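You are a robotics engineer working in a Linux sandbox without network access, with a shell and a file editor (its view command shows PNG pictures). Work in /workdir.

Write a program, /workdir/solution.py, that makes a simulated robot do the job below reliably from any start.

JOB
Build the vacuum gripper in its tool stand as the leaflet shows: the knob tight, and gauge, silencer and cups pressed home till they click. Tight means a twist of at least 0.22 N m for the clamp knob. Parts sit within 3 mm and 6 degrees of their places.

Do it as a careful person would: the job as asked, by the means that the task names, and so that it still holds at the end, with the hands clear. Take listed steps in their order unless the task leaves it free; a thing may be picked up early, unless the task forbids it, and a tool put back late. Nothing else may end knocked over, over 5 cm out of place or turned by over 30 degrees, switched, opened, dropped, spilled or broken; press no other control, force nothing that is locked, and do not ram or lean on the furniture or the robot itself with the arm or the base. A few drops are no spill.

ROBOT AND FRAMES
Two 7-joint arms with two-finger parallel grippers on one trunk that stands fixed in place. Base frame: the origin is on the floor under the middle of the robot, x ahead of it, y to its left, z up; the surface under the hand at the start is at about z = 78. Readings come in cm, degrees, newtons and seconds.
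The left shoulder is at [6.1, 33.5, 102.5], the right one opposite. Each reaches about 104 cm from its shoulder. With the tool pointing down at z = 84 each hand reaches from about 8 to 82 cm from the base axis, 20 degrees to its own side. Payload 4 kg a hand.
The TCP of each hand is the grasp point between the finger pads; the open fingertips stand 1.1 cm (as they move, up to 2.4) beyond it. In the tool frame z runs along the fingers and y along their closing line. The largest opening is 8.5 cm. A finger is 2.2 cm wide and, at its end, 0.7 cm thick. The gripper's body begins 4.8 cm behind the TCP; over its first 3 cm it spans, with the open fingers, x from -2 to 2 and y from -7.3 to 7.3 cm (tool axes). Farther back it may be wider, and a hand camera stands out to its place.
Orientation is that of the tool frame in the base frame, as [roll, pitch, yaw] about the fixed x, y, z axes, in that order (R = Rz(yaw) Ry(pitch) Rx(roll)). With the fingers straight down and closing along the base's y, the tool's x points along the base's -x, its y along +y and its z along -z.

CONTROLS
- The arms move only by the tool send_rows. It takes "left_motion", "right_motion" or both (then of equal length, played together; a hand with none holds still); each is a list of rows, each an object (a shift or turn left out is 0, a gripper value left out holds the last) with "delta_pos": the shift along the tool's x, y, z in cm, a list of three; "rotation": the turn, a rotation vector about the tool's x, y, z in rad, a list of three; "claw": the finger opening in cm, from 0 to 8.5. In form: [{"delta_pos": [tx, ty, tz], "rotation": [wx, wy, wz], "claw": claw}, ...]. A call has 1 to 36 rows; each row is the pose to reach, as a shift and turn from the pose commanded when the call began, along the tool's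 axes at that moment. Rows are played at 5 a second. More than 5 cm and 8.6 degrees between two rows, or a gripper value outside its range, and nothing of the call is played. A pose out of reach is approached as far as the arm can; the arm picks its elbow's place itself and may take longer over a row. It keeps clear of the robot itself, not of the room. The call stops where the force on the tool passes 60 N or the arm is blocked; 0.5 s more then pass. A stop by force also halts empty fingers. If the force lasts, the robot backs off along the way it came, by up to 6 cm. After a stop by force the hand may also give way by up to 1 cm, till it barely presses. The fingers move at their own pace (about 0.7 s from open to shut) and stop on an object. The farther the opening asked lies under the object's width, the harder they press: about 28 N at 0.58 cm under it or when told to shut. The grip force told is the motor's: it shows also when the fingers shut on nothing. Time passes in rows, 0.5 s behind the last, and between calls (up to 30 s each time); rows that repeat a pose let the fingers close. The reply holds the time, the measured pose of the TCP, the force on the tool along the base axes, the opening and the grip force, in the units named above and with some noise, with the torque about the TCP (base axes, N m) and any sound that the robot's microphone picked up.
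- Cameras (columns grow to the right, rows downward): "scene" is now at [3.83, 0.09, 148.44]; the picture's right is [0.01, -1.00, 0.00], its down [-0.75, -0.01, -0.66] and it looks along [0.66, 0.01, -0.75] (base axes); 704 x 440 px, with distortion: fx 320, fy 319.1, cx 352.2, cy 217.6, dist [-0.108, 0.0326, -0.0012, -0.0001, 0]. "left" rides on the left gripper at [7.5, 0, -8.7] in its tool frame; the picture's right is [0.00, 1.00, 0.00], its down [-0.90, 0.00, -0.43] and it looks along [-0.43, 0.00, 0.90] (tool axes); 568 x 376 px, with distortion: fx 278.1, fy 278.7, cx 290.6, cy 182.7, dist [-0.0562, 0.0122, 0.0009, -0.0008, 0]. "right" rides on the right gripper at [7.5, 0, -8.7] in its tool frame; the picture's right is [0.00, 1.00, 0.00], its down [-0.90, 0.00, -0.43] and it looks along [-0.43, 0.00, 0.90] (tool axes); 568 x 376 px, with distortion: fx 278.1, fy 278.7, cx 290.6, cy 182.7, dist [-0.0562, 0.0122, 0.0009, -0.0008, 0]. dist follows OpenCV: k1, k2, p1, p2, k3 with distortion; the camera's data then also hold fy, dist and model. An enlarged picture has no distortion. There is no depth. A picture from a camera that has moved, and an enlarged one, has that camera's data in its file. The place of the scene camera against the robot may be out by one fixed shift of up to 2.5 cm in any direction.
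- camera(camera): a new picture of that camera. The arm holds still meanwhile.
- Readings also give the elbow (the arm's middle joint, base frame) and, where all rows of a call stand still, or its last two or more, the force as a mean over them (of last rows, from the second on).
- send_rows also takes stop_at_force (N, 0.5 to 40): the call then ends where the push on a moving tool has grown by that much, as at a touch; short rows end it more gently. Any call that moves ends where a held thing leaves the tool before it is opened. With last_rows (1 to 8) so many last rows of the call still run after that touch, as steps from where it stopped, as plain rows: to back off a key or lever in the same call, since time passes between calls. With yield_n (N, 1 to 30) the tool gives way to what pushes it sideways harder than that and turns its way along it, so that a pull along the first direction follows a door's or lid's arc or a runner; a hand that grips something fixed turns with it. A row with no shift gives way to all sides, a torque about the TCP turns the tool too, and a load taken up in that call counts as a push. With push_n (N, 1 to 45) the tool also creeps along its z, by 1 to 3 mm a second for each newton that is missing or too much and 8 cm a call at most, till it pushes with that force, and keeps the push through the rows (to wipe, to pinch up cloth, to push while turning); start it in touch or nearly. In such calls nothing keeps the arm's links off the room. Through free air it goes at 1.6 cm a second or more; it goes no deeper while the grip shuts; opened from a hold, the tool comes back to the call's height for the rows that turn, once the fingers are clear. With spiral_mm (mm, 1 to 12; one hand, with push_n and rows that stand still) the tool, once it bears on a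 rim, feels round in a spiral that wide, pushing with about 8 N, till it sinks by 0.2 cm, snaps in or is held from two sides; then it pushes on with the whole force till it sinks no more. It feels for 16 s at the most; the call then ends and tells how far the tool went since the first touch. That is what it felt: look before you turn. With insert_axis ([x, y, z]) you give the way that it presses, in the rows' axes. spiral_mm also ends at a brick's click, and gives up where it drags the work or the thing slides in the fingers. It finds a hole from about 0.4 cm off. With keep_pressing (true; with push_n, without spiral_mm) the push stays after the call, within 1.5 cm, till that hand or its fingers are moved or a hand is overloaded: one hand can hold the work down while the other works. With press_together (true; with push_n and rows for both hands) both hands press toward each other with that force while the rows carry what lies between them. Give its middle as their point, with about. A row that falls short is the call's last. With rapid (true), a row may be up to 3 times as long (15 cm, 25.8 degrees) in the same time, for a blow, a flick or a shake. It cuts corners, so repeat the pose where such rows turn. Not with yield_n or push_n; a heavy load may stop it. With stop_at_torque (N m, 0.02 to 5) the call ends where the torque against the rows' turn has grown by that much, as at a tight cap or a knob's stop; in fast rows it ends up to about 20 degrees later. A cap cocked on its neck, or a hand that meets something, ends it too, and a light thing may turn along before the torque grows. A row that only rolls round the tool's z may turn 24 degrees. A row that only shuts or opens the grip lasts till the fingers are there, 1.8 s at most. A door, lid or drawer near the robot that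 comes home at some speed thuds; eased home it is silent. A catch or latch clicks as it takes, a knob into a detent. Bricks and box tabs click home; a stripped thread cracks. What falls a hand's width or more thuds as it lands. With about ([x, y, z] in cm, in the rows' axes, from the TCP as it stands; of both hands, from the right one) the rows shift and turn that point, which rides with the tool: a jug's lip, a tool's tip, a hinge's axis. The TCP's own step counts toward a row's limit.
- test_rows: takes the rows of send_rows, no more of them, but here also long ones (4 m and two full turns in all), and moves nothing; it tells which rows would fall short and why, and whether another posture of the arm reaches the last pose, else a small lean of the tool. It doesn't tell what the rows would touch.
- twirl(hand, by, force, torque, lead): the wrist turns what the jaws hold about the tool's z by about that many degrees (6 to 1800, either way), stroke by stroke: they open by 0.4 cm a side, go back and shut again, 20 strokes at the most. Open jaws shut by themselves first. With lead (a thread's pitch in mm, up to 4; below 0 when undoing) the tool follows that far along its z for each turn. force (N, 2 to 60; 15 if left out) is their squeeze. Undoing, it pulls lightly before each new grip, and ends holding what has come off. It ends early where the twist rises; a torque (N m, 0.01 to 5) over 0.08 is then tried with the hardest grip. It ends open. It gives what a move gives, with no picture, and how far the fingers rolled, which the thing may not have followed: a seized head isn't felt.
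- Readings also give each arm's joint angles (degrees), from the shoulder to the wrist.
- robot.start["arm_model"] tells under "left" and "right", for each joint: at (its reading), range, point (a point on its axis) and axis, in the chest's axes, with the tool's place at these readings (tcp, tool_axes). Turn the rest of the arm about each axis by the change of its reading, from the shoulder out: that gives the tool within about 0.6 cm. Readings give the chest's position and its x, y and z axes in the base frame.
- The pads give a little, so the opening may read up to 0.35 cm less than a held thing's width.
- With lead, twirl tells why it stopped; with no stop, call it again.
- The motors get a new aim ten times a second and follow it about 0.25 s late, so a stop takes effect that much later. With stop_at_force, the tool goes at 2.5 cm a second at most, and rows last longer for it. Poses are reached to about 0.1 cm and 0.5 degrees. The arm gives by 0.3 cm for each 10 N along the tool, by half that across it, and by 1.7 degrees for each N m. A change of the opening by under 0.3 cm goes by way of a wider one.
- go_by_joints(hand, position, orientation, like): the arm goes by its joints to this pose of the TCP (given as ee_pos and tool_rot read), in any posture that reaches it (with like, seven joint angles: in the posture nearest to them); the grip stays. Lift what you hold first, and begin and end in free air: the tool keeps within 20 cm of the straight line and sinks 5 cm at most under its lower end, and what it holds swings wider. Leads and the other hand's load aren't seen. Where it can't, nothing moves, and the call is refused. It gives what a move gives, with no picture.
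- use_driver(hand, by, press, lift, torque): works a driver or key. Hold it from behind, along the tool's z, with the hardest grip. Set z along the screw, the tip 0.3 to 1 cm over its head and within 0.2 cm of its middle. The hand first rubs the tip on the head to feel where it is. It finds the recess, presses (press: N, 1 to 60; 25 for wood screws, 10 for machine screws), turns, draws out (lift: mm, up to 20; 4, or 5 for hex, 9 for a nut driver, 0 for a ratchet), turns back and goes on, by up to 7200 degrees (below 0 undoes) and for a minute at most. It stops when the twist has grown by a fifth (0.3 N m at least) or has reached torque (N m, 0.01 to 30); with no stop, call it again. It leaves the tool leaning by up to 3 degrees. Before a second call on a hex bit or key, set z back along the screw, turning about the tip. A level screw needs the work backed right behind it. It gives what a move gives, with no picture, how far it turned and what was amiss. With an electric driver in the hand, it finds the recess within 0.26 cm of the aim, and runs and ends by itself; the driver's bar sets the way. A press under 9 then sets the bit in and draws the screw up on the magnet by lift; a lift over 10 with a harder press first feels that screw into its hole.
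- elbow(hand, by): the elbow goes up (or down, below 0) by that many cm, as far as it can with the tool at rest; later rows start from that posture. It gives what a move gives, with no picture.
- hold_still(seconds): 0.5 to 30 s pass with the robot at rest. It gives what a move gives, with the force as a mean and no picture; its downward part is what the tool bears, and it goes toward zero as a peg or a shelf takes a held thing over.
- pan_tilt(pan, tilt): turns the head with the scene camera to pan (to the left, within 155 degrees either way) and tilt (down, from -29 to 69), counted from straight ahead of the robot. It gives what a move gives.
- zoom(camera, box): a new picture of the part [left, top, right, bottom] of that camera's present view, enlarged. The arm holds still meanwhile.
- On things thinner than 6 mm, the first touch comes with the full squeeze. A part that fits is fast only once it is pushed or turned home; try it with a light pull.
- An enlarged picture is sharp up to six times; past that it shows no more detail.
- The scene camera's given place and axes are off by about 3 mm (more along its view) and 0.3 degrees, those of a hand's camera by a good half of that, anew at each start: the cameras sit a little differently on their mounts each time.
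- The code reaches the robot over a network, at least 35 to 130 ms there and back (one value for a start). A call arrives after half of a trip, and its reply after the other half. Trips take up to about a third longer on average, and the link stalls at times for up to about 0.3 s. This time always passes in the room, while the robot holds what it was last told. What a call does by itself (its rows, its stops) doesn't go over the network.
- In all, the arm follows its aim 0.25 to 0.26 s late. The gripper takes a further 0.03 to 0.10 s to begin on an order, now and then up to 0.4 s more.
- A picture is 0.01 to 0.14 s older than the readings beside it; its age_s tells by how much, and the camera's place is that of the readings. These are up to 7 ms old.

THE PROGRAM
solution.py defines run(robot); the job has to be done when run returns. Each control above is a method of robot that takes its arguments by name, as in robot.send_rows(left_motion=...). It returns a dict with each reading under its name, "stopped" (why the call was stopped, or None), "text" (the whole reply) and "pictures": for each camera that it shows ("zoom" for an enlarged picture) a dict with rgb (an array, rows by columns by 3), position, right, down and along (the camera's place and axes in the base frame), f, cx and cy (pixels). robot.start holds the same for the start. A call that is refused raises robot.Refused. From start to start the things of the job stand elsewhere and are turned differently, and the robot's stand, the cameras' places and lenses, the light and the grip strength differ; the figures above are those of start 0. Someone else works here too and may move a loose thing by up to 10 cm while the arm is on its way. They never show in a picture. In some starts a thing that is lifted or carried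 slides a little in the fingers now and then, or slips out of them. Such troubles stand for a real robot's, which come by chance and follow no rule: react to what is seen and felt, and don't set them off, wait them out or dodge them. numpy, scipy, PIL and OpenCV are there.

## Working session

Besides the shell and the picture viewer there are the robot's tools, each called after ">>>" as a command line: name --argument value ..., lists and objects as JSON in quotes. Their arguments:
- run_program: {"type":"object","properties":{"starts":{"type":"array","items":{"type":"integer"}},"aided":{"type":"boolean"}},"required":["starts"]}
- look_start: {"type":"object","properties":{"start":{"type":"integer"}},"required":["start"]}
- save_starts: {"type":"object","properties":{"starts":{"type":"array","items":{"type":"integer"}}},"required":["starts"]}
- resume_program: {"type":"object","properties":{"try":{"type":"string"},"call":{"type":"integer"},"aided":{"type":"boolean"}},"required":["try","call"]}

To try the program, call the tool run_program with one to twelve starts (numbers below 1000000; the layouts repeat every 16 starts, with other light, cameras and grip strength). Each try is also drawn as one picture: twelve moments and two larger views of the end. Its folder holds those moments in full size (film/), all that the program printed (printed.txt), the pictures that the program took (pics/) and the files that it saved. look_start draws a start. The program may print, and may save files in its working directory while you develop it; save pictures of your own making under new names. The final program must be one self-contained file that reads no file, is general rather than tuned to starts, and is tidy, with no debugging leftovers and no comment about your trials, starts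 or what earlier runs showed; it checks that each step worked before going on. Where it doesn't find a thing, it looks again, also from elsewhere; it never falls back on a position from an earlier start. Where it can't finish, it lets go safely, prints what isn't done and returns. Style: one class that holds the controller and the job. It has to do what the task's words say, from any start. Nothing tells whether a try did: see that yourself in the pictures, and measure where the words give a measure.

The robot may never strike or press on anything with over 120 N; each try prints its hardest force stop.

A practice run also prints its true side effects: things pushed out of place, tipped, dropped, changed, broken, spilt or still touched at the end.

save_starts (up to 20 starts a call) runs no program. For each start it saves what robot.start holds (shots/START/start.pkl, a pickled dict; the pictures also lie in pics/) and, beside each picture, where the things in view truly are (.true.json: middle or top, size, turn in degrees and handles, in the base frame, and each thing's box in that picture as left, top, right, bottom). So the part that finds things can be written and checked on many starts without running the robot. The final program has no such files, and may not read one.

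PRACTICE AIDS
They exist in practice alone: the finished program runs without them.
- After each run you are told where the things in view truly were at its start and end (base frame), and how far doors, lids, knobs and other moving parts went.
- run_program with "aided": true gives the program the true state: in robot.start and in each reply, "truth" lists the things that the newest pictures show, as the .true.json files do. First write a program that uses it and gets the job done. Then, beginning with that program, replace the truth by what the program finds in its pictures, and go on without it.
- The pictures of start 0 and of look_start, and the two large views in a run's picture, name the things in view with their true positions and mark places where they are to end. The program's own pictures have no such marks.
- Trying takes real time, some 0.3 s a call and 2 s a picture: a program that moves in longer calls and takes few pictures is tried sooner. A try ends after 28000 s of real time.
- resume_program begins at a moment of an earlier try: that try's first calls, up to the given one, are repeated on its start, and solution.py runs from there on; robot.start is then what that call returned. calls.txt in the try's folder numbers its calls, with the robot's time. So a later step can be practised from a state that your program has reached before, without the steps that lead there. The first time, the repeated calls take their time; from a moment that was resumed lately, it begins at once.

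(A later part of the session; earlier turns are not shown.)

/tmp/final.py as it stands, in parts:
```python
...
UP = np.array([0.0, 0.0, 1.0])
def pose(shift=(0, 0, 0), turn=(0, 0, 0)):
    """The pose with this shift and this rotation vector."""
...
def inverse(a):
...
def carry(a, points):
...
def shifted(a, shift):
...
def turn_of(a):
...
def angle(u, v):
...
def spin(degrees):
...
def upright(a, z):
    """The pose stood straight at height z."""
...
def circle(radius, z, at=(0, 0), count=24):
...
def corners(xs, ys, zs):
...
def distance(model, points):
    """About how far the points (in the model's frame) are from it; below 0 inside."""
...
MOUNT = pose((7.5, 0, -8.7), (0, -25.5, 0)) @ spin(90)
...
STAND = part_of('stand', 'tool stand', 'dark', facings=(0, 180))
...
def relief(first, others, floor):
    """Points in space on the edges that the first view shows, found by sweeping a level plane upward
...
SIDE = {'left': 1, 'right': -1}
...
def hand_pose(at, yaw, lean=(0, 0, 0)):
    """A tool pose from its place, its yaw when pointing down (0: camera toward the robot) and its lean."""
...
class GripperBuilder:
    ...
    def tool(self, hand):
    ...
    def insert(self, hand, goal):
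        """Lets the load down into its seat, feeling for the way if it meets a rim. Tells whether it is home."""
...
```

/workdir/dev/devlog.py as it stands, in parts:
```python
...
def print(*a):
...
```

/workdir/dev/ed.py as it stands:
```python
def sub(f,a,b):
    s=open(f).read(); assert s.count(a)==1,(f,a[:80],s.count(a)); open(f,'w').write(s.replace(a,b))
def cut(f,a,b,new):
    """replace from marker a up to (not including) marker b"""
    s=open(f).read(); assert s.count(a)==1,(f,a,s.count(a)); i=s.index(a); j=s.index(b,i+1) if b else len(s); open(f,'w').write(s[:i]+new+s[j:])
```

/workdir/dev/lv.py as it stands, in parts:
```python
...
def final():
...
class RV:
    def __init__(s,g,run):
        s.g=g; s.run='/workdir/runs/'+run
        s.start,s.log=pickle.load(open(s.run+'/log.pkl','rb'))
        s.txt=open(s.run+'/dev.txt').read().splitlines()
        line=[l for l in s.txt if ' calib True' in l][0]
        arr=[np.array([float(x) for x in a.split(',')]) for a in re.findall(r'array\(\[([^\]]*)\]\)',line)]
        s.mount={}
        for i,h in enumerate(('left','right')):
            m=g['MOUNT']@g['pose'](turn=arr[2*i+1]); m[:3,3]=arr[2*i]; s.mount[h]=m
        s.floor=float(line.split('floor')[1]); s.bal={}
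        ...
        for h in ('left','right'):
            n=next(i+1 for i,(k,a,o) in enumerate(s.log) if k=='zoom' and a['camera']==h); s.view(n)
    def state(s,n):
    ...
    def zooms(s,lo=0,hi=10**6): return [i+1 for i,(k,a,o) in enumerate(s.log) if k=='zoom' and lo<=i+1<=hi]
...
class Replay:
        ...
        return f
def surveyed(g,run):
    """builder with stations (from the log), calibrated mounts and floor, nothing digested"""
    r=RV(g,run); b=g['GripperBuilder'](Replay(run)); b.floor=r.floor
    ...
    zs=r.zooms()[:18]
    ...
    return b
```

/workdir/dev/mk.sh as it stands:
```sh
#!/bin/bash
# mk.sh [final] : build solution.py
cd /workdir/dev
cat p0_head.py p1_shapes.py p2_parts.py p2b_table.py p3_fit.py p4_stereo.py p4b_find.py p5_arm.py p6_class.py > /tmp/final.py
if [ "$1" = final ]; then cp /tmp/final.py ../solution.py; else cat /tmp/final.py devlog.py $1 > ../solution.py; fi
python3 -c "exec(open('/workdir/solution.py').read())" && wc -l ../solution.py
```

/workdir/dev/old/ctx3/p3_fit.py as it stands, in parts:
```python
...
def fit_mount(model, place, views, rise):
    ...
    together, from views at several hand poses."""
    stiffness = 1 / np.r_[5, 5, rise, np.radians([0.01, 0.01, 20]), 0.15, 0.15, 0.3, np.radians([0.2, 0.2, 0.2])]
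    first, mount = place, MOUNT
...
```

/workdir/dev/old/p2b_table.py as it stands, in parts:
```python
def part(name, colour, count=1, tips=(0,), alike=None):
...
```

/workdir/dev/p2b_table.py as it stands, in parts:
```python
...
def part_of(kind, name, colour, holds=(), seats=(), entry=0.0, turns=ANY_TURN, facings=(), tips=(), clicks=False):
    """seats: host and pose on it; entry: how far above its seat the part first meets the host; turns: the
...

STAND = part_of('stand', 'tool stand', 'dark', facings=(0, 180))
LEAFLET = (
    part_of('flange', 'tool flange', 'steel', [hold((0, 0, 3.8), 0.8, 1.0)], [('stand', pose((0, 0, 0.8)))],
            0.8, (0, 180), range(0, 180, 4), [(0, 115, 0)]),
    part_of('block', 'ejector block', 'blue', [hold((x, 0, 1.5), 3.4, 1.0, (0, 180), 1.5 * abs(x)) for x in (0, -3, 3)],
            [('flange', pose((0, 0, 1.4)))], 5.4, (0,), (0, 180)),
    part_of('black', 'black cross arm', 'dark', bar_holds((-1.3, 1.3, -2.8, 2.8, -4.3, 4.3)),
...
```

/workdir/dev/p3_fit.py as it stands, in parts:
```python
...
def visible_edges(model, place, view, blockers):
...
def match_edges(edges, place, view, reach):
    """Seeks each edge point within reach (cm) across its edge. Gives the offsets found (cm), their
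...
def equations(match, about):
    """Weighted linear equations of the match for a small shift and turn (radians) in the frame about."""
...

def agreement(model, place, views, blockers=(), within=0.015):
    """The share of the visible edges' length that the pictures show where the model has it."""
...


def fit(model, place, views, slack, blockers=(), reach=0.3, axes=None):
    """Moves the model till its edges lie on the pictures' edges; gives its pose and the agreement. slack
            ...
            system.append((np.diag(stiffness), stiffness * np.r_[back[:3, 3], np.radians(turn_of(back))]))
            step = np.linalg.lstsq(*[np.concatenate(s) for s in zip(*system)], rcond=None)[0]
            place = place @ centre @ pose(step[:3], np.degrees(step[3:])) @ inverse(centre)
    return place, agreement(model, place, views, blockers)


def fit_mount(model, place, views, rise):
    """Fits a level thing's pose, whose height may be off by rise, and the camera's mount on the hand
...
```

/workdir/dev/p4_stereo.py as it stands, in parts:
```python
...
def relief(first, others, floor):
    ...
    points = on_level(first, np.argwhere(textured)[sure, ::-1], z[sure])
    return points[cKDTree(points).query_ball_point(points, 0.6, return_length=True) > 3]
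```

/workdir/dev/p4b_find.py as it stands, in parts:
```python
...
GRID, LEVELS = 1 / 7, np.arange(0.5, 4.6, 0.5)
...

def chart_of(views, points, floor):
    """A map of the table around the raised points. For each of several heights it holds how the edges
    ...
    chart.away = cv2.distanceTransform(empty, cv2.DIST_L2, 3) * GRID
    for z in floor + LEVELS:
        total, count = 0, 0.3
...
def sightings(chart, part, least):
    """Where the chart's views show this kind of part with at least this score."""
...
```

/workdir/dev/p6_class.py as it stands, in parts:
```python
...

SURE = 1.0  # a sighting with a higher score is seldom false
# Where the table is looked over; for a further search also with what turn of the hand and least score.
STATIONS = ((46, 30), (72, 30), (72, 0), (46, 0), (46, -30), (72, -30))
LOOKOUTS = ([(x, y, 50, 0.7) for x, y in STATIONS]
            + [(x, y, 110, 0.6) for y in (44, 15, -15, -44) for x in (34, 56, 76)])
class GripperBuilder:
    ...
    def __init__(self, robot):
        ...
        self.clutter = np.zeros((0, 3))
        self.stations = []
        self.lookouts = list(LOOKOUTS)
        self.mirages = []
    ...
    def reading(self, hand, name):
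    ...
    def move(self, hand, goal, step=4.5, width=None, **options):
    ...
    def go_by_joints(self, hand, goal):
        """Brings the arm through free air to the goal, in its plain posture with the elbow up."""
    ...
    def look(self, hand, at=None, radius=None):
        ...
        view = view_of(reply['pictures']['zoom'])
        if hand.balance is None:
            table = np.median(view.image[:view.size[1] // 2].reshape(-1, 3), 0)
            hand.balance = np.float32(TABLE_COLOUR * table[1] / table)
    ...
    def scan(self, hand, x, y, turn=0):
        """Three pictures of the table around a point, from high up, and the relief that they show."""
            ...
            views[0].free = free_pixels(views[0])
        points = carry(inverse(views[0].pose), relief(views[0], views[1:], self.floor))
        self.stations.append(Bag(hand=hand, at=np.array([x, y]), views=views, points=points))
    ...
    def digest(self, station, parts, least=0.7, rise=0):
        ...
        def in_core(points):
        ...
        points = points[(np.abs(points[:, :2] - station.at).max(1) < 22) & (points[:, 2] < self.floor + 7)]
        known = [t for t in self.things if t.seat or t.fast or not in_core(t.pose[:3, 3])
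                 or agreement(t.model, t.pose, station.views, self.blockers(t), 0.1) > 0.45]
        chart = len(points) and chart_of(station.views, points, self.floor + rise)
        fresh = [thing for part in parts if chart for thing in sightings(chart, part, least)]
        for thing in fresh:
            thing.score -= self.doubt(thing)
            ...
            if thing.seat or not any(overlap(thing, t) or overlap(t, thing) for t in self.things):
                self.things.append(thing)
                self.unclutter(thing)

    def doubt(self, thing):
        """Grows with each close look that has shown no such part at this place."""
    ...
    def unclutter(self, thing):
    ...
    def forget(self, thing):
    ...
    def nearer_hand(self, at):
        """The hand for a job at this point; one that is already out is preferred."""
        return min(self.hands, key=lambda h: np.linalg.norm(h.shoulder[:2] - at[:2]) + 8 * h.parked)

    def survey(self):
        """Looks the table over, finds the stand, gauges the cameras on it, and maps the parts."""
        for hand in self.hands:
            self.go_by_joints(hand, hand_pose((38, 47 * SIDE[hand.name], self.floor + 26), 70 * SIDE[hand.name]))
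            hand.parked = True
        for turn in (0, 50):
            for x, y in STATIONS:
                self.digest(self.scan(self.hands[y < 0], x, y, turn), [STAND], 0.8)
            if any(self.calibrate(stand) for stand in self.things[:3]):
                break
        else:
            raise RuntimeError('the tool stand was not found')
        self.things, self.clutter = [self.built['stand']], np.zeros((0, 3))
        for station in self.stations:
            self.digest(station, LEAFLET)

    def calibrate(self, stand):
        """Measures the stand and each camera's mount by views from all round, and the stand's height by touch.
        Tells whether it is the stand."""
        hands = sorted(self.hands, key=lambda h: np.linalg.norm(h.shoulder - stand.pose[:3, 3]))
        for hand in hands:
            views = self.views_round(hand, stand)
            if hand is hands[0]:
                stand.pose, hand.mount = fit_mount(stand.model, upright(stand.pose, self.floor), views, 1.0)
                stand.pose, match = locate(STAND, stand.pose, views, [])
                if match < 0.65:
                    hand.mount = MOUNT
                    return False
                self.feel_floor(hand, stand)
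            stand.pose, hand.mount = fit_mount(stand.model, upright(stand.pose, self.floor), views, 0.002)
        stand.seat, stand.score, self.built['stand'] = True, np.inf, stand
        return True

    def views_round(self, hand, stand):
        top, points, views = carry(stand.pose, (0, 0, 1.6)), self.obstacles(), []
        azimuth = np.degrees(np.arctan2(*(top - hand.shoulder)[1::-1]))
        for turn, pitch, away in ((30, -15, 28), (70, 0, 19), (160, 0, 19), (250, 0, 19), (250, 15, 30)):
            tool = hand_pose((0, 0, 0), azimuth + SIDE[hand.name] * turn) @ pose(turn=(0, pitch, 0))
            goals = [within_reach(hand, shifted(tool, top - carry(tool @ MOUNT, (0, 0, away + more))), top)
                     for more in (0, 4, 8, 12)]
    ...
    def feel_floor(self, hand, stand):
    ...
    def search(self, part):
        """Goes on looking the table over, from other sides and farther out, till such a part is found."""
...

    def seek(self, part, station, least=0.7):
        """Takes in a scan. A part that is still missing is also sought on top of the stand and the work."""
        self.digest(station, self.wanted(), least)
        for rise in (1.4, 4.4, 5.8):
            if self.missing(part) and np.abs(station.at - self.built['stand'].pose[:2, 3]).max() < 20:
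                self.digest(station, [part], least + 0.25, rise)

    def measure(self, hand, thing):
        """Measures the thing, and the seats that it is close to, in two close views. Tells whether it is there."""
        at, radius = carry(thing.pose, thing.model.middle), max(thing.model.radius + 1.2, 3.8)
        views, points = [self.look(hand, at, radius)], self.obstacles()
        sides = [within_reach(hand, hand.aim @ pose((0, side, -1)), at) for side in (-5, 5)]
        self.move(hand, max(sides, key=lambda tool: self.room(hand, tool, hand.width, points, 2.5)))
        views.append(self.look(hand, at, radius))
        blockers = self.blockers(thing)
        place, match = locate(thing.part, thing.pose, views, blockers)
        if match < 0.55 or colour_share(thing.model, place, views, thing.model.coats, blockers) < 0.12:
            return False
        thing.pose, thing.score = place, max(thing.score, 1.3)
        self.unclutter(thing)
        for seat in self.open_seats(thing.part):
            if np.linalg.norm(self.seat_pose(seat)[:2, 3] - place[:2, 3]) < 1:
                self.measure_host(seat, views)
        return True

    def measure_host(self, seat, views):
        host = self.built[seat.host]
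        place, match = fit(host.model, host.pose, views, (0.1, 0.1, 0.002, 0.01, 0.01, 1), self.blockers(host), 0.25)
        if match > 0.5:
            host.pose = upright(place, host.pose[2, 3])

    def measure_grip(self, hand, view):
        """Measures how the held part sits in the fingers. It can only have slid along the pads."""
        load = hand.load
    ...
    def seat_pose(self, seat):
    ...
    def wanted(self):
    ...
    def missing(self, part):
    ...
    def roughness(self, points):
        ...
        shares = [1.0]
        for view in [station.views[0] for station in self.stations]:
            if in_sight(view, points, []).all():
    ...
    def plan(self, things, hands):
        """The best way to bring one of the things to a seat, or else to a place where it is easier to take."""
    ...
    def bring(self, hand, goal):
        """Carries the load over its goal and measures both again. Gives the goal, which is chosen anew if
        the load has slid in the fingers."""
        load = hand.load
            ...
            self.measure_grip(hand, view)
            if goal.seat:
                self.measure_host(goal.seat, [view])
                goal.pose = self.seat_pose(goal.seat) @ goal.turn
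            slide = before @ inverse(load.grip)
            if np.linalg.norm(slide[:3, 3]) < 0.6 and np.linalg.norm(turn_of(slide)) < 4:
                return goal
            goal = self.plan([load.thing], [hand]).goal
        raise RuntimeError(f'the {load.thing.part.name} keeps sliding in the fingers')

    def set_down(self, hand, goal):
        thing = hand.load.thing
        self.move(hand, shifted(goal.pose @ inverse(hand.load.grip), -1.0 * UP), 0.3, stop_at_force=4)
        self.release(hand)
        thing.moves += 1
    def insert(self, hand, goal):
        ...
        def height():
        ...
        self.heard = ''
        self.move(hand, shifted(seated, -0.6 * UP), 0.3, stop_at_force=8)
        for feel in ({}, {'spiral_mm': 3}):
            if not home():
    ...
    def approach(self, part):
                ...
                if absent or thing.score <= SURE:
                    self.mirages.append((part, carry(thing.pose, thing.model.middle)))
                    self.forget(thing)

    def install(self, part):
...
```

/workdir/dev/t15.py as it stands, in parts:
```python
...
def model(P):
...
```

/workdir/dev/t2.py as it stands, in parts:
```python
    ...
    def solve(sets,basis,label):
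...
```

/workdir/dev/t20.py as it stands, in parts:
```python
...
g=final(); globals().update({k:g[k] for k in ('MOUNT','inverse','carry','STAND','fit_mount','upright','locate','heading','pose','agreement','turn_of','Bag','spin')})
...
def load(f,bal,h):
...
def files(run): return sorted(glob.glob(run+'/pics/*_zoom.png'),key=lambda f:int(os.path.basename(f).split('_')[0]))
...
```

```bash
cd /workdir/dev; mkdir -p old/ctx4; cp p*.py devlog.py lv.py old/ctx4/; python3 - <<'E'
from ed import *
cut('p3_fit.py','def fit_mount',None,'''def guess_mount(model, place, views, rise):
    """First guesses for fit_mount, from how far the thing seems shifted in each of the views."""
    def merit(shift):
        match = match_edges(edges, shifted(place, shift), view, 0.1)
        return match.merit @ match.length

    steps, system = np.arange(-0.9, 1, 0.15), [(np.diag([0.01, 0.01, 0.15 / rise, 0.05, 0.05]), np.zeros(5))]
    for view in views:
        view.pose = view.tool @ MOUNT
        edges, across = visible_edges(model, place, view, []), view.pose[:3, :2].T
        if len(edges):
            system.append((np.c_[across, -np.eye(2)], across @ max(corners(steps, steps, (0,)), key=merit)))
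    step = solve(system)
    return shifted(place, step[:3]), MOUNT @ pose((*step[3:], 0))


def fit_mount(model, first, views, rise):
    """Fits a level thing's pose, whose height may be off by rise, and the camera's mount on the hand
    together, from views at several hand poses. The mount's depth and turn are let go last."""
    slack = np.r_[5, 5, rise, np.radians([0.01, 0.01, 20]), 0.15, 0.15, 0.3, np.radians([0.2, 0.2, 0.2])]
    place, mount = guess_mount(model, first, views, rise)
    for level in np.repeat([0.3, 0.2, 0.12, 0.08, 0.05, 0.04], 4):
        backs = inverse(place) @ first, inverse(mount) @ MOUNT
        back = np.concatenate([np.r_[b[:3, 3], np.radians(turn_of(b))] for b in backs])
        stiffness = np.r_[np.ones(8), np.full(4, 200 if level > 0.15 else 1)] / slack
        system = [(np.diag(stiffness), stiffness * back)]
        for view in views:
            view.pose = view.tool @ mount
            edges = visible_edges(model, place, view, [])
            if len(edges):
                match = match_edges(edges, place, view, level)
                rows, offsets = equations(match, place)
                system.append((np.c_[rows, -equations(match, view.pose)[0]], offsets))
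        step = solve(system)
        place, mount = place @ pose(step[:3], np.degrees(step[3:6])), mount @ pose(step[6:9], np.degrees(step[9:]))
    return place, mount


''')
sub('p3_fit.py','''            step = np.linalg.lstsq(*[np.concatenate(s) for s in zip(*system)], rcond=None)[0]
''','''            step = solve(system)
''')
sub('p3_fit.py','''def agreement(''','''def solve(system):
    """The least-squares solution of several blocks of linear equations."""
    return np.linalg.lstsq(*[np.concatenate(blocks) for blocks in zip(*system)], rcond=None)[0]


def agreement(''')
E
./mk.sh
cat > t21.py <<'E'
from t20 import *
S=pickle.load(open('/tmp/stands.pkl','rb'))
def job2(run):
    fs=files(run); th,bal=S[run]; rng=np.random.default_rng(len(fs)+int(run[-2:])); out=[]
    for k in range(6):
        vs=[load(f,bal,0) for f in (fs[18:23] if k<4 or len(fs)==41 else fs[23:28])]
        off=rng.normal(0,0.12,3); D=pose(rng.normal(0,[.1,.1,.15]),rng.normal(0,.12,3))
        for v in vs: v.tool[:3,3]+=off; v.tool=v.tool@MOUNT@D@inverse(MOUNT)
        st=g['shifted'](th[0][0],off+rng.normal(0,0.1,3)); t=time.time()
        p,m=g['fit_mount'](STAND.model,upright(st,78+off[2]*(k>=4)),vs,1.0 if k<4 else 0.002)
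        out.append((round(agreement(STAND.model,p,vs),2),round(agreement(STAND.model,p@spin(180),vs),2),round((MOUNT@D@inverse(MOUNT)@m)[2,3],2),p[2,3]-off[2]))
    return run,out,time.time()-t
from multiprocessing import Pool
with Pool(2) as P:
    for run,out,t in P.imap(job2,S): print(run[-12:],' '.join(f'{a:.2f}/{f:.2f}/{z:.2f}' for a,f,b,z in out),round(t,1),flush=True)
E
time python3 t21.py
```

```text
1617 ../solution.py
018_start101 0.87/0.63/78.04 0.87/0.64/78.05 0.87/0.64/78.04 0.87/0.64/78.04 0.85/0.61/78.00 0.86/0.63/78.00 2.0
018_start105 0.88/0.63/78.10 0.88/0.62/78.11 0.89/0.64/78.10 0.87/0.62/78.10 0.85/0.59/78.00 0.66/0.38/78.00 1.6
018_start110 0.87/0.64/78.10 0.88/0.65/78.10 0.87/0.64/78.11 0.87/0.65/78.10 0.65/0.39/78.00 0.92/0.68/78.00 1.9
/018_start97 0.92/0.69/77.77 0.91/0.67/77.86 0.91/0.70/77.74 0.91/0.68/77.86 0.79/0.53/78.00 0.91/0.69/78.00 2.1
019_start112 0.81/0.62/78.01 0.90/0.65/77.90 0.89/0.63/77.90 0.89/0.63/77.90 0.86/0.63/78.00 0.79/0.61/78.00 2.7
019_start114 0.93/0.70/78.16 0.93/0.70/78.16 0.91/0.70/77.93 0.91/0.68/78.04 0.88/0.64/78.00 0.87/0.64/78.00 2.7
019_start115 0.94/0.70/77.98 0.94/0.70/77.99 0.94/0.71/77.97 0.94/0.71/77.96 0.91/0.67/78.00 0.91/0.66/78.00 2.7
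019_start116 0.90/0.65/77.86 0.89/0.64/77.84 0.90/0.64/77.87 0.90/0.64/77.87 0.85/0.62/78.00 0.86/0.64/78.00 2.4
019_start118 0.93/0.70/78.05 0.93/0.70/78.03 0.93/0.69/78.05 0.93/0.69/78.05 0.91/0.69/78.00 0.92/0.68/78.00 2.5
019_start119 0.95/0.72/77.94 0.95/0.71/77.95 0.96/0.72/77.92 0.96/0.72/77.94 0.88/0.65/78.00 0.85/0.62/78.00 2.4
019_start120 0.91/0.67/78.19 0.90/0.65/78.03 0.90/0.65/78.01 0.90/0.64/78.03 0.86/0.62/78.00 0.86/0.61/78.00 2.6
019_start122 0.87/0.62/78.06 0.87/0.63/78.02 0.87/0.62/78.03 0.87/0.62/78.07 0.15/0.18/78.00 0.10/0.09/78.00 2.3
019_start123 0.89/0.63/78.11 0.89/0.64/77.95 0.88/0.63/77.98 0.87/0.62/77.99 0.92/0.67/78.00 0.92/0.68/78.00 2.4
019_start124 0.90/0.64/78.14 0.92/0.66/78.05 0.88/0.62/77.96 0.88/0.62/77.96 0.88/0.61/78.00 0.87/0.60/78.00 2.3
019_start125 0.91/0.69/78.01 0.90/0.69/78.16 0.93/0.70/78.13 0.91/0.69/78.07 0.93/0.71/78.00 0.93/0.70/78.00 2.5
019_start127 0.92/0.69/78.08 0.92/0.69/78.07 0.94/0.70/78.08 0.93/0.69/78.07 0.82/0.65/78.00 0.90/0.67/78.00 2.0
real	1m55.424s
user	3m46.343s
sys	0m1.010s
```

```bash
cd /workdir/dev; cat > /tmp/q.py <<'E'
import sys; sys.path.insert(0,'/workdir/dev')
from t20 import *
S=pickle.load(open('/tmp/stands.pkl','rb'))
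for run in ('/workdir/runs/018_start105','/workdir/runs/018_start110'):
    fs=files(run); th,bal=S[run]; rng=np.random.default_rng(len(fs)+int(run[-2:])); out=[]
    for k in range(6):
        vs=[load(f,bal,0) for f in (fs[18:23] if k<4 or len(fs)==41 else fs[23:28])]
        off=rng.normal(0,0.12,3); D=pose(rng.normal(0,[.1,.1,.15]),rng.normal(0,.12,3))
        for v in vs: v.tool[:3,3]+=off; v.tool=v.tool@MOUNT@D@inverse(MOUNT)
        st=g['shifted'](th[0][0],off+rng.normal(0,0.1,3)); t=time.time()
        if k<4: continue
        p0,m0=g['guess_mount'](STAND.model,upright(st,78+off[2]),vs,0.002)
        p,m=g['fit_mount'](STAND.model,upright(st,78+off[2]),vs,0.002)
        print(D[:3,3],turn_of(D),'guess',p0[:3,3]-off,(inverse(MOUNT)@m0)[:3,3],'fit',p[:3,3]-off,(inverse(MOUNT)@m)[:3,3],turn_of(inverse(MOUNT)@m),[round(float(agreement(STAND.model,p,[v])),2) for v in vs])
E
python3 /tmp/q.py
```

```text
[-0.03  0.04  0.01] [-0.14  0.01  0.08] guess [69.68  9.84 78.  ] [-0.08 -0.1   0.  ] fit [69.7   9.82 78.  ] [ 0.01  0.03 -0.21] [ 0.2  -0.3  -0.02] [0.88, 0.7, 0.89, 0.94, 0.85]
[0.12 0.11 0.05] [ 0.1  -0.14  0.15] guess [69.73  9.83 78.  ] [-0.2  -0.02  0.  ] fit [69.66  9.85 78.  ] [-0.14 -0.09  0.01] [-0.14 -0.16 -0.05] [0.59, 0.66, 0.65, 0.61, 0.78]
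[0.06 0.23 0.29] [-0.11 -0.   -0.07] guess [59.02 10.82 78.  ] [-0.03 -0.09  0.  ] fit [59.04 10.87 78.  ] [-0.16 -0.11 -0.04] [-0.06  0.17  0.06] [0.57, 0.63, 0.74, 0.66, 0.68]
[ 0.01 -0.   -0.11] [0.12 0.   0.1 ] guess [59.11 10.8  78.  ] [-0.04  0.22  0.  ] fit [59.09 10.81 78.  ] [ 0.03  0.19 -0.03] [-0.08 -0.24  0.04] [0.89, 0.89, 0.87, 0.98, 0.96]
```

```bash
cd /workdir/dev; python3 - <<'E'
from ed import *
sub('p3_fit.py','''        stiffness = np.r_[np.ones(8), np.full(4, 200 if level > 0.15 else 1)] / slack
''','')
sub('p3_fit.py','''    slack = np.r_[5, 5, rise''','''    stiffness = 1 / np.r_[5, 5, rise''')
sub('p3_fit.py',''' The mount's depth and turn are let go last.''','')
E
./mk.sh; time python3 t21.py
```

```text
1616 ../solution.py
018_start101 0.87/0.63/78.04 0.87/0.64/78.05 0.87/0.64/78.04 0.87/0.64/78.04 0.85/0.61/78.00 0.85/0.61/78.00 2.4
018_start105 0.89/0.64/78.10 0.89/0.63/78.10 0.89/0.64/78.10 0.88/0.62/78.10 0.85/0.60/78.00 0.85/0.60/78.00 2.5
018_start110 0.87/0.64/78.10 0.88/0.65/78.10 0.87/0.64/78.10 0.87/0.65/78.10 0.91/0.67/78.00 0.92/0.68/78.00 1.8
/018_start97 0.93/0.70/77.77 0.93/0.70/77.77 0.93/0.70/77.75 0.93/0.70/77.77 0.93/0.70/78.00 0.92/0.69/78.00 1.8
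019_start112 0.89/0.63/77.90 0.90/0.65/77.91 0.89/0.63/77.90 0.89/0.63/77.91 0.87/0.63/78.00 0.87/0.63/78.00 2.0
019_start114 0.92/0.69/78.17 0.92/0.69/78.17 0.93/0.70/78.17 0.92/0.69/78.17 0.89/0.67/78.00 0.89/0.67/78.00 1.9
019_start115 0.94/0.70/77.97 0.94/0.70/77.99 0.94/0.71/77.97 0.94/0.71/77.96 0.92/0.69/78.00 0.92/0.69/78.00 2.3
019_start116 0.90/0.64/77.86 0.92/0.67/78.00 0.90/0.64/77.87 0.90/0.64/78.04 0.88/0.64/78.00 0.87/0.64/78.00 2.5
019_start118 0.93/0.69/78.05 0.93/0.69/78.05 0.93/0.69/78.05 0.93/0.69/78.05 0.91/0.70/78.00 0.92/0.70/78.00 2.6
019_start119 0.95/0.72/77.94 0.95/0.71/77.95 0.96/0.71/77.93 0.95/0.72/77.94 0.90/0.65/78.00 0.90/0.65/78.00 2.7
019_start120 0.90/0.65/78.04 0.90/0.65/78.03 0.89/0.65/78.01 0.89/0.64/78.03 0.86/0.62/78.00 0.85/0.61/78.00 2.6
019_start122 0.87/0.62/78.07 0.87/0.62/78.08 0.87/0.62/78.06 0.87/0.61/78.08 0.14/0.18/78.00 0.09/0.08/78.00 2.1
019_start123 0.89/0.63/78.11 0.89/0.63/78.11 0.89/0.63/78.11 0.89/0.63/78.11 0.91/0.67/78.00 0.92/0.68/78.00 2.4
019_start124 0.90/0.64/78.14 0.91/0.64/78.12 0.90/0.64/78.14 0.90/0.63/78.14 0.89/0.61/78.00 0.87/0.60/78.00 2.8
019_start125 0.92/0.69/78.13 0.88/0.70/77.84 0.88/0.70/77.85 0.92/0.69/78.12 0.92/0.70/78.00 0.93/0.70/78.00 2.2
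019_start127 0.92/0.69/78.08 0.92/0.69/78.07 0.92/0.69/78.08 0.92/0.69/78.07 0.94/0.71/78.00 0.93/0.70/78.00 2.0
real	1m56.350s
user	3m43.834s
sys	0m1.207s
```

```bash
cd /workdir/dev; python3 - <<'E'
from ed import *
f='p6_class.py'
sub(f,'''        self.stations = []
''','''        self.overviews = {}
''')
sub(f,'''        if hand.balance is None:
''','''        if hand.balance is None and at is None:
''')
cut(f,'''        points = carry(inverse(views[0].pose), relief(''','''        known = [t for t in self.things''','''        points = relief(views[0], views[1:], self.floor)
        self.overviews[round(x / 10), round(y / 10)] = Bag(**{**vars(views[0]), 'slopes': None, 'tints': None})
        station = Bag(at=np.array([x, y]), views=views, points=points[points[:, 2] > self.floor + 0.7])
        stale = in_core(station, self.clutter) & (self.clutter[:, 2] < self.floor + 7)
        self.clutter = np.vstack([self.clutter[~stale], station.points])
        return station

    def digest(self, station, parts, least=0.7, rise=0):
        """Brings the map up to date with a scan, seeking these parts at about so high above the table."""
        def overlap(a, b):
            inner = carry(a.pose, a.model.middle + 0.7 * (a.model.skin - a.model.middle))
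            return np.mean(distance(b.model, carry(inverse(b.pose), inner)) < 0) > 0.15

''')
sub(f,'''not in_core(t.pose[:3, 3])''','''not in_core(station, t.pose[:3, 3])''')
sub(f,'''        chart = len(points) and chart_of(station.views, points, self.floor + rise)
        fresh = [thing for part in parts if chart for thing in sightings(chart, part, least)]
''','''        chart = chart_of(station, self.floor, rise)
        fresh = [thing for part in parts for thing in sightings(chart, part, least)]
''')
cut(f,'''    def survey(self):''','''    def views_round(''','''    def survey(self):
        """Finds the stand, gauges the cameras on it, and maps the parts."""
        for hand in self.hands:
            self.go_by_joints(hand, hand_pose((38, 47 * SIDE[hand.name], self.floor + 26), 70 * SIDE[hand.name]))
            hand.parked = True
        x, y, turn = MIDDLE
        for lookout in LOOKOUTS:
            self.digest(self.scan(self.hands[y < 0], x, y, turn), [STAND], 0.8)
            x, y, turn, _ = lookout
            if self.things:
                stand = self.things[0]
                if self.calibrate(stand):
                    break
                self.dismiss(stand)
                x, y = stand.pose[:2, 3]
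        else:
            raise RuntimeError('the tool stand was not found')
        stand.seat, stand.score = True, np.inf
        self.things, self.built, self.overviews = [stand], {'stand': stand}, {}
        for x, y in STATIONS:
            self.digest(self.scan(self.hands[y < 0], x, y), LEAFLET)

    def calibrate(self, stand):
        """Measures the stand and each camera's mount by views from all round, and the stand's height by touch.
        Tells whether all the views show the stand as it should be."""
        hands = sorted(self.hands, key=lambda h: np.linalg.norm(h.shoulder - stand.pose[:3, 3]))
        for hand in hands:
            views = self.views_round(hand, stand)
            for rise in (1.0, 0.002) if hand is hands[0] else (0.002,):
                place, mount = fit_mount(stand.model, upright(stand.pose, self.floor), views, rise)
                match, reversed_match = [agreement(stand.model, place @ spin(a), views) for a in STAND.facings]
                if match < max(0.72, reversed_match):
                    return False
                stand.pose, hand.mount = place, mount
                if rise == 1.0:
                    self.feel_floor(hand, stand)
        return True

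''')
sub(f,'''    def doubt(self, thing):''','''    def dismiss(self, thing):
        """Takes a sighting that was not borne out off the map, and doubts its like from then on."""
        self.mirages.append((thing.part, carry(thing.pose, thing.model.middle)))
        self.forget(thing)

    def doubt(self, thing):''')
sub(f,'''                    self.mirages.append((part, carry(thing.pose, thing.model.middle)))
                    self.forget(thing)
''','''                    self.dismiss(thing)
''')
sub(f,'''        """The hand for a job at this point; one that is already out is preferred."""
        return min(self.hands, key=lambda h: np.linalg.norm(h.shoulder[:2] - at[:2]) + 8 * h.parked)
''','''        """The free hand for a job at this point; one that is already out is preferred."""
        free = [hand for hand in self.hands if not hand.load]
        return min(free, key=lambda hand: np.linalg.norm(hand.shoulder[:2] - at[:2]) + 8 * hand.parked)
''')
cut(f,'''    def seek(self''','''    def measure(self''','''    def seek(self, part, station, least=0.7):
        """Takes in a scan. A part that is still missing is also sought on top of the stand and the work."""
        at_work = np.abs(station.at - self.built['stand'].pose[:2, 3]).max() < 20
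        if at_work:
            self.follow_stand(station)
        self.digest(station, self.wanted(), least)
        for rise in (1.4, 4.4, 5.8):
            if at_work and self.missing(part):
                self.digest(station, [part], least + 0.25, rise)

    def follow_stand(self, station):
        """If the scan shows that the stand has been moved, moves it on the map with all that is built on it."""
        stand, work = self.built['stand'], [thing for thing in self.things if thing.seat]
        before = agreement(stand.model, stand.pose, station.views, self.blockers(stand), 0.05)
        for seen in sightings(chart_of(station, self.floor), STAND, 0.7) if before < 0.6 else ():
            change = upright(seen.pose, self.floor) @ inverse(stand.pose)
            blockers = [(thing.model, change @ thing.pose) for thing in work if thing is not stand]
            place, match = fit(stand.model, change @ stand.pose, station.views, LEVEL_SLACK, blockers)
            if match > max(before + 0.15, 0.6):
                change = upright(place, self.floor) @ inverse(stand.pose)
                for thing in work:
                    thing.pose = change @ thing.pose
                print('The tool stand has been moved.')
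                return

''')
sub(f,'''    def measure_host(self, seat, views):
        host = self.built[seat.host]
        place, match = fit(host.model, host.pose, views, (0.1, 0.1, 0.002, 0.01, 0.01, 1), self.blockers(host), 0.25)
        if match > 0.5:
            host.pose = upright(place, host.pose[2, 3])
''','''    def measure_host(self, seat, views):
        """Measures the part that bears the seat. Tells whether it, or else the stand, is seen where it was."""
        host, stand = self.built[seat.host], self.built['stand']
        place, match = fit(host.model, host.pose, views, LEVEL_SLACK, self.blockers(host), 0.25)
        if match > 0.5:
            host.pose = upright(place, host.pose[2, 3])
        return match > 0.5 or agreement(stand.model, stand.pose, views, self.blockers(stand), 0.12) > 0.5
''')
sub(f,'''SURE = 1.0 ''','''LEVEL_SLACK = (0.1, 0.1, 0.002, 0.01, 0.01, 1)  # how far a built part may be off its last measured pose
SURE = 1.0 ''')
sub(f,'''STATIONS = (''','''MIDDLE = (54, 0, 0)
STATIONS = (''')
sub(f,'''        for view in [station.views[0] for station in self.stations]:''','''        for view in self.overviews.values():''')
sub(f,'''            if goal.seat:
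                self.measure_host(goal.seat, [view])
                goal.pose = self.seat_pose(goal.seat) @ goal.turn
            slide = before @ inverse(load.grip)
            if np.linalg.norm(slide[:3, 3]) < 0.6 and np.linalg.norm(turn_of(slide)) < 4:
                return goal
            goal = self.plan([load.thing], [hand]).goal
        raise RuntimeError(f'the {load.thing.part.name} keeps sliding in the fingers')
''','''            slide = before @ inverse(load.grip)
            if goal.seat and not self.measure_host(goal.seat, [view]):
                at = self.built['stand'].pose[:2, 3]
                self.follow_stand(self.scan(self.nearer_hand(at), *at))
            elif np.linalg.norm(slide[:3, 3]) < 0.6 and np.linalg.norm(turn_of(slide)) < 4:
                goal.pose = self.seat_pose(goal.seat) @ goal.turn if goal.seat else goal.pose
                return goal
            goal = self.plan([load.thing], [hand]).goal
        raise RuntimeError(f'the {load.thing.part.name} could not be lined up with its place')
''')
sub(f,'''        the load has slid in the fingers."""''','''        the load has slid in the fingers or the stand has been moved."""''')
sub(f,'''        self.move(hand, shifted(seated, -0.6 * UP), 0.3, stop_at_force=8)
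        for feel''','''        stopped = self.move(hand, shifted(seated, -0.6 * UP), 0.3, stop_at_force=8)
        if not stopped and height() < -0.45 and np.linalg.norm(self.reading(hand, 'contact_force')) < 2.5:
            return False
        for feel''')
f='p4b_find.py'
cut(f,'def chart_of(','    for z in floor + LEVELS:','''def in_core(station, points):
    """Which points lie where the scan sees best."""
    return np.linalg.norm(points[..., :2] - station.at, axis=-1) < 14


def chart_of(station, floor, rise=0):
    """A map of the table, or of a plane so far above it, around the raised points of a scan. For each of
    several heights it holds how the edges run that the views show there, as cosine and sine of the doubled angle."""
    near = (np.abs(station.points[:, :2] - station.at).max(1) < 22) & (station.points[:, 2] < floor + 7)
    points, views = np.vstack([station.points[near, :2], station.at]), station.views
    origin = points.min(0) - 16
    size = tuple(((points.max(0) + 16 - origin) / GRID).astype(int))
    chart = Bag(origin=origin, size=size, views=views, floor=floor + rise, lines=[])
    empty = np.ones(size[::-1], np.uint8)
    empty[tuple(((points - origin) / GRID).astype(int).T[::-1])] = 0
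    chart.away = cv2.distanceTransform(empty, cv2.DIST_L2, 3) * GRID
''')
sub(f,'    for z in floor + LEVELS:','    for z in chart.floor + LEVELS:')
sub('p2b_table.py',"STAND = part_of('stand', 'tool stand', 'dark', facings=(0, 180))","STAND = part_of('stand', 'tool stand', 'dark', facings=(0, 180))")
E
grep -n "stations\|self.clutter" p6_class.py lv.py t1[167].py
```

```text
p6_class.py:30:        self.clutter = np.zeros((0, 3))
p6_class.py:113:        return np.vstack([self.clutter] + [carry(t.pose, t.model.skin) for t in self.things if t is not left_out])
p6_class.py:211:        stale = in_core(station, self.clutter) & (self.clutter[:, 2] < self.floor + 7)
p6_class.py:212:        self.clutter = np.vstack([self.clutter[~stale], station.points])
p6_class.py:249:        near = np.linalg.norm(self.clutter - carry(thing.pose, thing.model.middle), axis=1) < thing.model.radius + 1
p6_class.py:250:        near[near] = distance(thing.model, carry(inverse(thing.pose), self.clutter[near])) < 0.4
p6_class.py:251:        self.clutter = self.clutter[~near]
lv.py:63:    """builder with stations (from the log), calibrated mounts and floor, nothing digested"""
lv.py:71:        b.stations.append(Bag(hand=b.hands[vs[0].hand=='right'],at=np.array([x,y]),views=vs,points=pts))
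t16.py:8:    for s in b.stations: b.digest(s,LEAFLET,float(sys.argv[1]))
t17.py:10:for s in b.stations: t=time.process_time(); b.digest(s,LEAFLET); print(rss(),round(time.process_time()-t,1))
```

```bash
cd /workdir/dev; python3 - <<'E'
from ed import *
f='p6_class.py'
sub(f,'''        self.things, self.built, self.overviews = [stand], {'stand': stand}, {}
''','''        self.things, self.built, self.overviews, self.clutter = [stand], {'stand': stand}, {}, np.zeros((0, 3))
''')
sub(f,'''                print('The tool stand has been moved.')
                return
''','''                print('The tool stand has been moved.')
                break
        for thing in work:
            self.unclutter(thing)
''')
cut('lv.py','def surveyed',None,'''def station(g,b,vs,x,y):
    for v in vs: v.free=g['free_pixels'](v)
    pts=g['relief'](vs[0],vs[1:],b.floor)
    b.overviews[round(x/10),round(y/10)]=vs[0]
    s=Bag(at=np.array([x,y]),views=vs,points=pts[pts[:,2]>b.floor+0.7])
    stale=g['in_core'](s,b.clutter)&(b.clutter[:,2]<b.floor+7); b.clutter=np.vstack([b.clutter[~stale],s.points])
    return s
def surveyed(g,run,least=0.7):
    """builder with the survey of a logged run digested"""
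    r=RV(g,run); b=g['GripperBuilder'](Replay(run)); b.floor=r.floor; b.rv=r
    for h in b.hands: h.mount=r.mount[h.name]; h.balance=r.bal[h.name]
    line=[l for l in r.txt if ' calib True' in l][0]
    n=int(line[1:].split()[0]); m=re.search(r'True \\[([^\\]]*)\\] y(\\S+)',line)
    st=g['thing_of'](g['STAND'],g['pose']([float(x) for x in m[1].split()],(0,0,float(m[2]))),np.inf); st.seat=True
    b.things=[st]; b.built={'stand':st}
    zs=r.zooms()[:18] if int(run[:3])<20 else r.zooms(n+1)[:18]
    for i,(x,y) in enumerate(g['STATIONS']):
        b.digest(station(g,b,[r.view(n) for n in zs[3*i:3*i+3]][::-1],x,y),g['LEAFLET'],least)
    return b
''')
sub('lv.py',"if k=='zoom' and a['camera']==h); s.view(n)","if k=='zoom' and a['camera']==h and a['box'][3]-a['box'][1]>300 and abs(a['box'][1])<1e-6 and abs(a['box'][0]-56.8)<.01); s.view(n)")
E
./mk.sh; grep -n -i "sleeve\|Trouble" ../runs/019_start124/dev.txt | cut -c1-190 | sed -n 2,60p
cat > /tmp/q.py <<'E'
import sys; sys.path.insert(0,'/workdir/dev')
from lv import *
g=final(); b=surveyed(g,'019_start124')
pickle.dump((b.clutter,[(t.part.kind,t.pose,t.score) for t in b.things]),open('/tmp/cl.pkl','wb'))
P=b.clutter; S=14
im=np.full((70*S,110*S,3),255,np.uint8)
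def px(p): return (int((55-p[1])*S),int((98-p[0])*S))
for p in P[np.argsort(P[:,2])]:
    z=p[2]-78; c=(200,200,200) if z<1.0 else (0,160,0) if z<1.25 else (0,0,255) if z<1.7 else (255,0,0) if z<7 else (0,0,0)
    cv2.circle(im,px(p),1,c,-1)
for t in b.things:
    for p in g['carry'](t.pose,t.model.skin): cv2.circle(im,px(p),1,(255,160,255) if t.score>1 else (0,255,255),-1)
cv2.imwrite('/tmp/a.png',im[...,::-1])
E
python3 /tmp/q.py
```

```text
1653 ../solution.py
84:[245 711s] plan sleeve right c2.2 hold(0, 0, 1.0) take [60.7 -3.9 80.8] y-90 lean[ 0. -0.] -> seat [62.6  5.5 86.8] y-153 lean[0. 0.] (2.9s)
85:[250 724s]   locate sleeve [60.79 -3.93 78.04] y-0.1 t0.3 moved [ 0.04 -0.02  0.1 ] m0.95 c0.97
86:[250 724s] plan sleeve right c1.9 hold(0, 0, 1.0) take [60.8 -3.9 80.9] y-90 lean[0. 0.] -> seat [62.6  5.5 86.8] y-93 lean[0. 0.] (1.1s)
90:[265 759s]   locate sleeve [62.6   5.43 83.98] y-2.4 t0.0 moved [-0.03 -0.09  0.02] m0.91 c0.33
93:[265 759s] The spacer sleeve is in its place.
94:[265 759s] plan sleeve right c13.4 hold(0, 0, 1.0) take [72.1 -7.7 81. ] y165 lean[ -3. -10.] -> seat [62.9 15.4 86.8] y-137 lean[ 7. -7.] (9.3s)
95:[270 780s]   locate sleeve [72.41 -7.9  78.39] y0.0 t0.0 moved [-0.04 -0.09  0.16] m0.95 c0.46
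96:[270 780s] plan sleeve right c12.6 hold(0, 0, 1.0) take [72.1 -7.8 81.2] y165 lean[ -3. -10.] -> seat [62.9 15.4 86.8] y-137 lean[ 7. -7.] (1.8s)
97:[274 794s] Trouble: the hand was stopped above the spacer sleeve.
98:[282 813s] recovered sleeve [ 60. -33.] t0 1.72; sleeve [ 53. -15.] t0 1.70; sleeve [72. -8.] t0 1.68; cup [ 63. -18.] t0 1.67; cup [77.  1.] t0 1.58; cup [ 52. -21.] t0 1.49; cup [ 75. -
99:[282 813s] plan sleeve right c16.1 hold(0, 0, 1.4) take [72.  -7.5 81.8] y135 lean[-11. -11.] -> seat [62.8 15.2 87.5] y-122 lean[13. -8.] (8.6s)
100:[288 845s]   locate sleeve [72.39 -7.88 78.2 ] y0.0 t0.0 moved [-0.06  0.   -0.05] m0.96 c0.50
101:[288 845s] plan sleeve right c15.0 hold(0, 0, 1.4) take [72.  -7.5 81.7] y135 lean[-11. -11.] -> seat [62.8 15.2 87.5] y-122 lean[13. -8.] (2.8s)
105:[303 883s]   locate sleeve [63.   15.64 84.  ] y103.5 t0.0 moved [0.02 0.08 0.05] m0.73 c0.43
108:[303 883s] The spacer sleeve is in its place.
109:[303 883s] plan sleeve right c16.7 hold(0, 0, 1.4) take [ 59.5 -32.2  81.8] y90 lean[-15.  -0.] -> seat [72.4  4.8 87.5] y-152 lean[  7. -13.] (8.8s)
110:[308 908s]   locate sleeve [ 59.32 -33.12  78.28] y-0.0 t0.0 moved [-0.2  -0.3   0.06] m0.98 c0.43
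111:[308 908s] plan sleeve right c16.6 hold(0, 0, 1.4) take [ 59.3 -32.5  81.8] y90 lean[-15.   0.] -> seat [72.4  4.8 87.5] y-152 lean[  7. -13.] (2.7s)
116:[324 950s]   locate sleeve [72.84  5.02 83.78] y117.9 t0.0 moved [ 0.02 -0.04 -0.17] m0.78 c0.77
119:[324 950s] The spacer sleeve is in its place.
120:[324 950s] plan sleeve left c39.7 hold(0, 0, 1.0) take [ 52.5 -14.7  80.8] y90 lean[-5. -0.] -> seat [73.  15.3 86.8] y163 lean[-1. -5.] (18.7s)
121:[331 989s]   locate sleeve [ 52.61 -14.82  77.85] y-0.0 t0.0 moved [ 0.06  0.01 -0.16] m0.97 c0.91
122:[331 989s] plan sleeve left c33.4 hold(0, 0, 1.0) take [ 52.6 -14.7  80.7] y90 lean[-5.  0.] -> seat [73.1 15.4 86.8] y133 lean[-4. -3.] (13.7s)
123:[335 1015s] Trouble: the hand was stopped above the spacer sleeve.
124:[345 1041s] recovered sleeve [ 53. -15.] t0 1.70; cup [77.  1.] t0 1.58; cup [ 63. -18.] t0 1.53; cup [ 52. -21.] t0 1.49; cup [ 75. -15.] t0 1.37; gauge [ 76. -24.] t64 0.88
125:[345 1041s] plan sleeve right c27.2 hold(0, 0, 1.4) take [ 51.5 -14.5  81.2] y165 lean[ -8. -29.] -> seat [72.6 14.3 87.3] y-122 lean[ 25. -16.] (9.2s)
126:[351 1072s]   locate sleeve [ 52.65 -14.83  77.99] y-0.0 t0.0 moved [ 0.04 -0.01  0.15] m0.88 c0.84
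127:[351 1072s] plan sleeve left c17.0 hold(0, 0, 1.4) take [ 52.8 -14.5  81.6] y-105 lean[-10.   3.] -> seat [73.1 15.6 87.5] y-77 lean[-10.  -2.] (3.7s)
131:[368 1123s]   locate sleeve [73.35 15.06 83.99] y26.5 t0.0 moved [ 0.08 -0.1   0.03] m0.88 c0.40
134:[368 1123s] The spacer sleeve is in its place.
```

View /tmp/a.png

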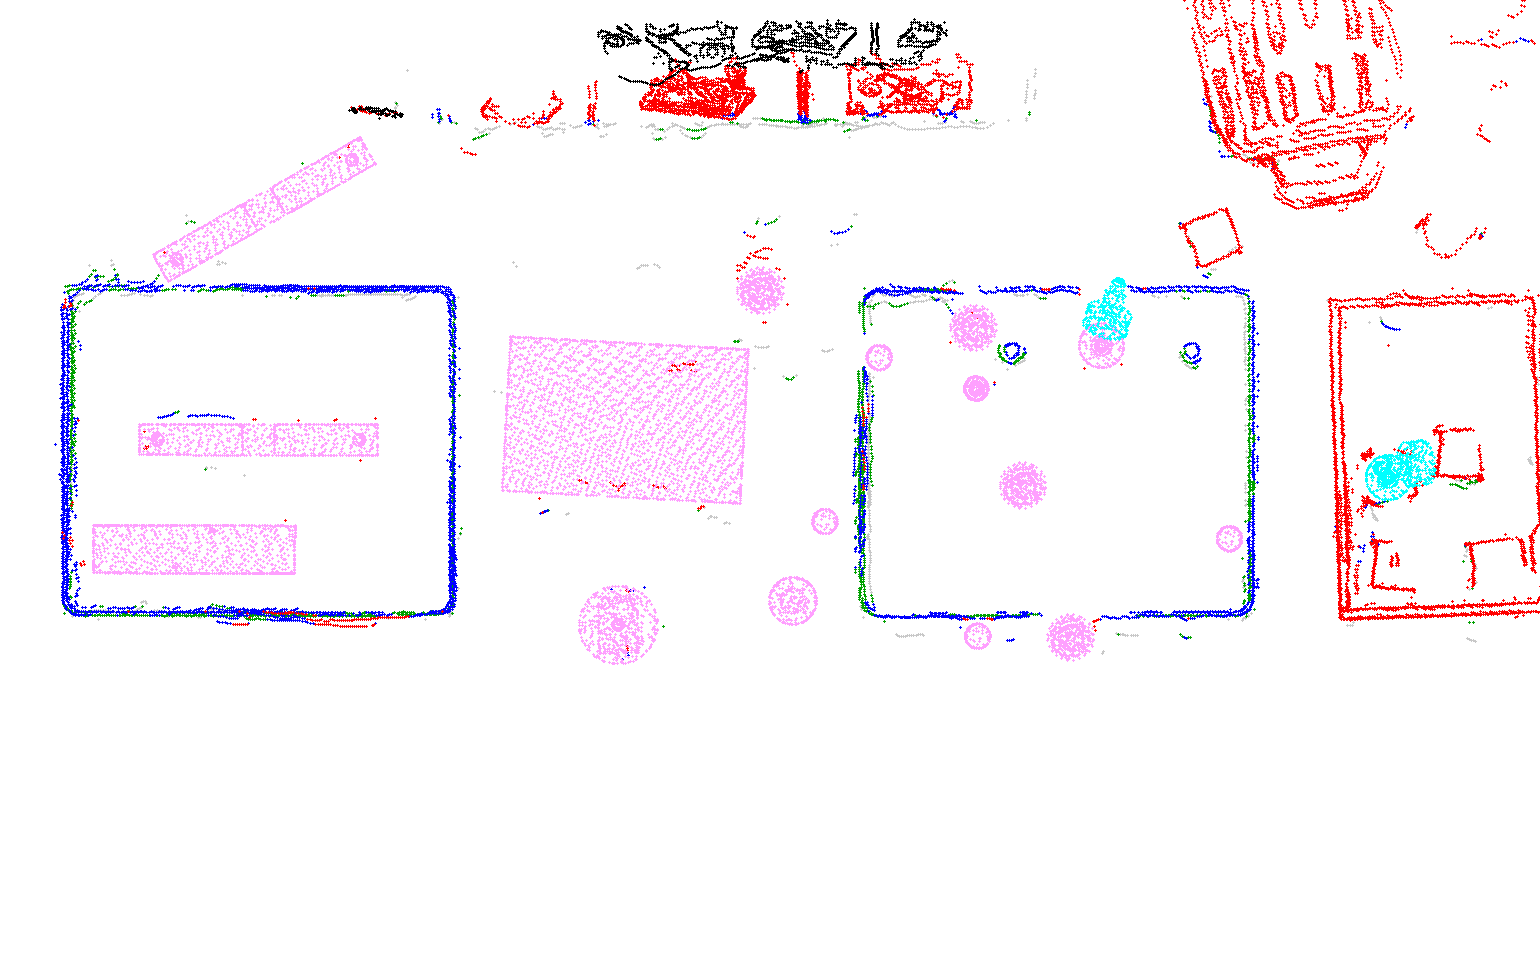

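```bash
cd /workdir/dev; python3 - <<'E'
from ed import *
f='p4_stereo.py'
sub(f,'''    return points[cKDTree(points).query_ball_point(points, 0.6, return_length=True) > 3]
''','''    return points[cKDTree(points).query_ball_point(points, 1.0, return_length=True) > 9]


def rims_among(points, floor):
    """Points all along the low, long and straight edges among these, also where a part has hidden them."""
    low = points[np.abs(points[:, 2] - floor - 1.4) < 0.4]
    origin, rims = low[:, :2].min(0, initial=0), [np.zeros((0, 3))]
    cells = np.rint((low[:, :2] - origin) * 4).astype(int)
    marked = np.zeros(cells.max(0, initial=0)[::-1] + 1, np.uint8)
    marked[cells[:, 1], cells[:, 0]] = 1
    lines = cv2.HoughLinesP(marked, 1, np.pi / 720, 30, minLineLength=48, maxLineGap=24)
    for a, b in [] if lines is None else origin + lines.reshape(-1, 2, 2) / 4:
        along = np.linspace(a, b, int(3 * np.linalg.norm(b - a)))
        away, nearest = cKDTree(low[:, :2]).query(along)
        if np.mean(away < 0.25) > 0.65:
            rims.append(np.c_[along, np.full(len(along), np.median(low[nearest, 2]))])
    return np.vstack(rims)
''')
f='p6_class.py'
sub(f,'''        self.clutter = np.zeros((0, 3))
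        self.overviews''','''        self.clutter = self.rims = np.zeros((0, 3))
        self.overviews''')
sub(f,'''        return np.vstack([self.clutter] + [carry(t.pose, t.model.skin) for t in self.things if t is not left_out])''',
'''        skins = [carry(t.pose, t.model.skin) for t in self.things if t is not left_out]
        return np.vstack([self.clutter, self.rims] + skins)''')
sub(f,'''                self.things.append(thing)
                self.unclutter(thing)
''','''                self.things.append(thing)
                self.unclutter(thing)
        self.rims = rims_among(self.clutter, self.floor)
''')
E
./mk.sh
cat > t22.py <<'E'
import os; os.environ['OMP_NUM_THREADS']='1'
from lv import *
g=final()
def job(run):
    b=surveyed(g,run); P=b.clutter; S=9
    im=np.full((55*S,110*S,3),255,np.uint8)
    def px(p): return (int((55-p[1])*S),int((95-p[0])*S))
    for p in b.rims: cv2.circle(im,px(p),2,(255,190,0),-1)
    for p in P[np.argsort(P[:,2])]:
        z=p[2]-78; c=(200,200,200) if z<1.0 else (0,160,0) if z<1.25 else (0,0,255) if z<1.7 else (255,0,0) if z<7 else (0,0,0)
        cv2.circle(im,px(p),0,c,-1)
    for t in b.things:
        for p in g['carry'](t.pose,t.model.skin): cv2.circle(im,px(p),0,(255,60,255) if t.score>1 else (0,255,255),-1)
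    return im
from multiprocessing import Pool
with Pool(2) as P: ims=P.map(job,sys.argv[1:])
cv2.imwrite('/tmp/a.png',np.vstack([np.hstack(ims[i:i+2]) for i in range(0,len(ims),2)])[...,::-1])
E
python3 t22.py 019_start124 018_start97 018_start105 018_start110
```

```text
1671 ../solution.py
```

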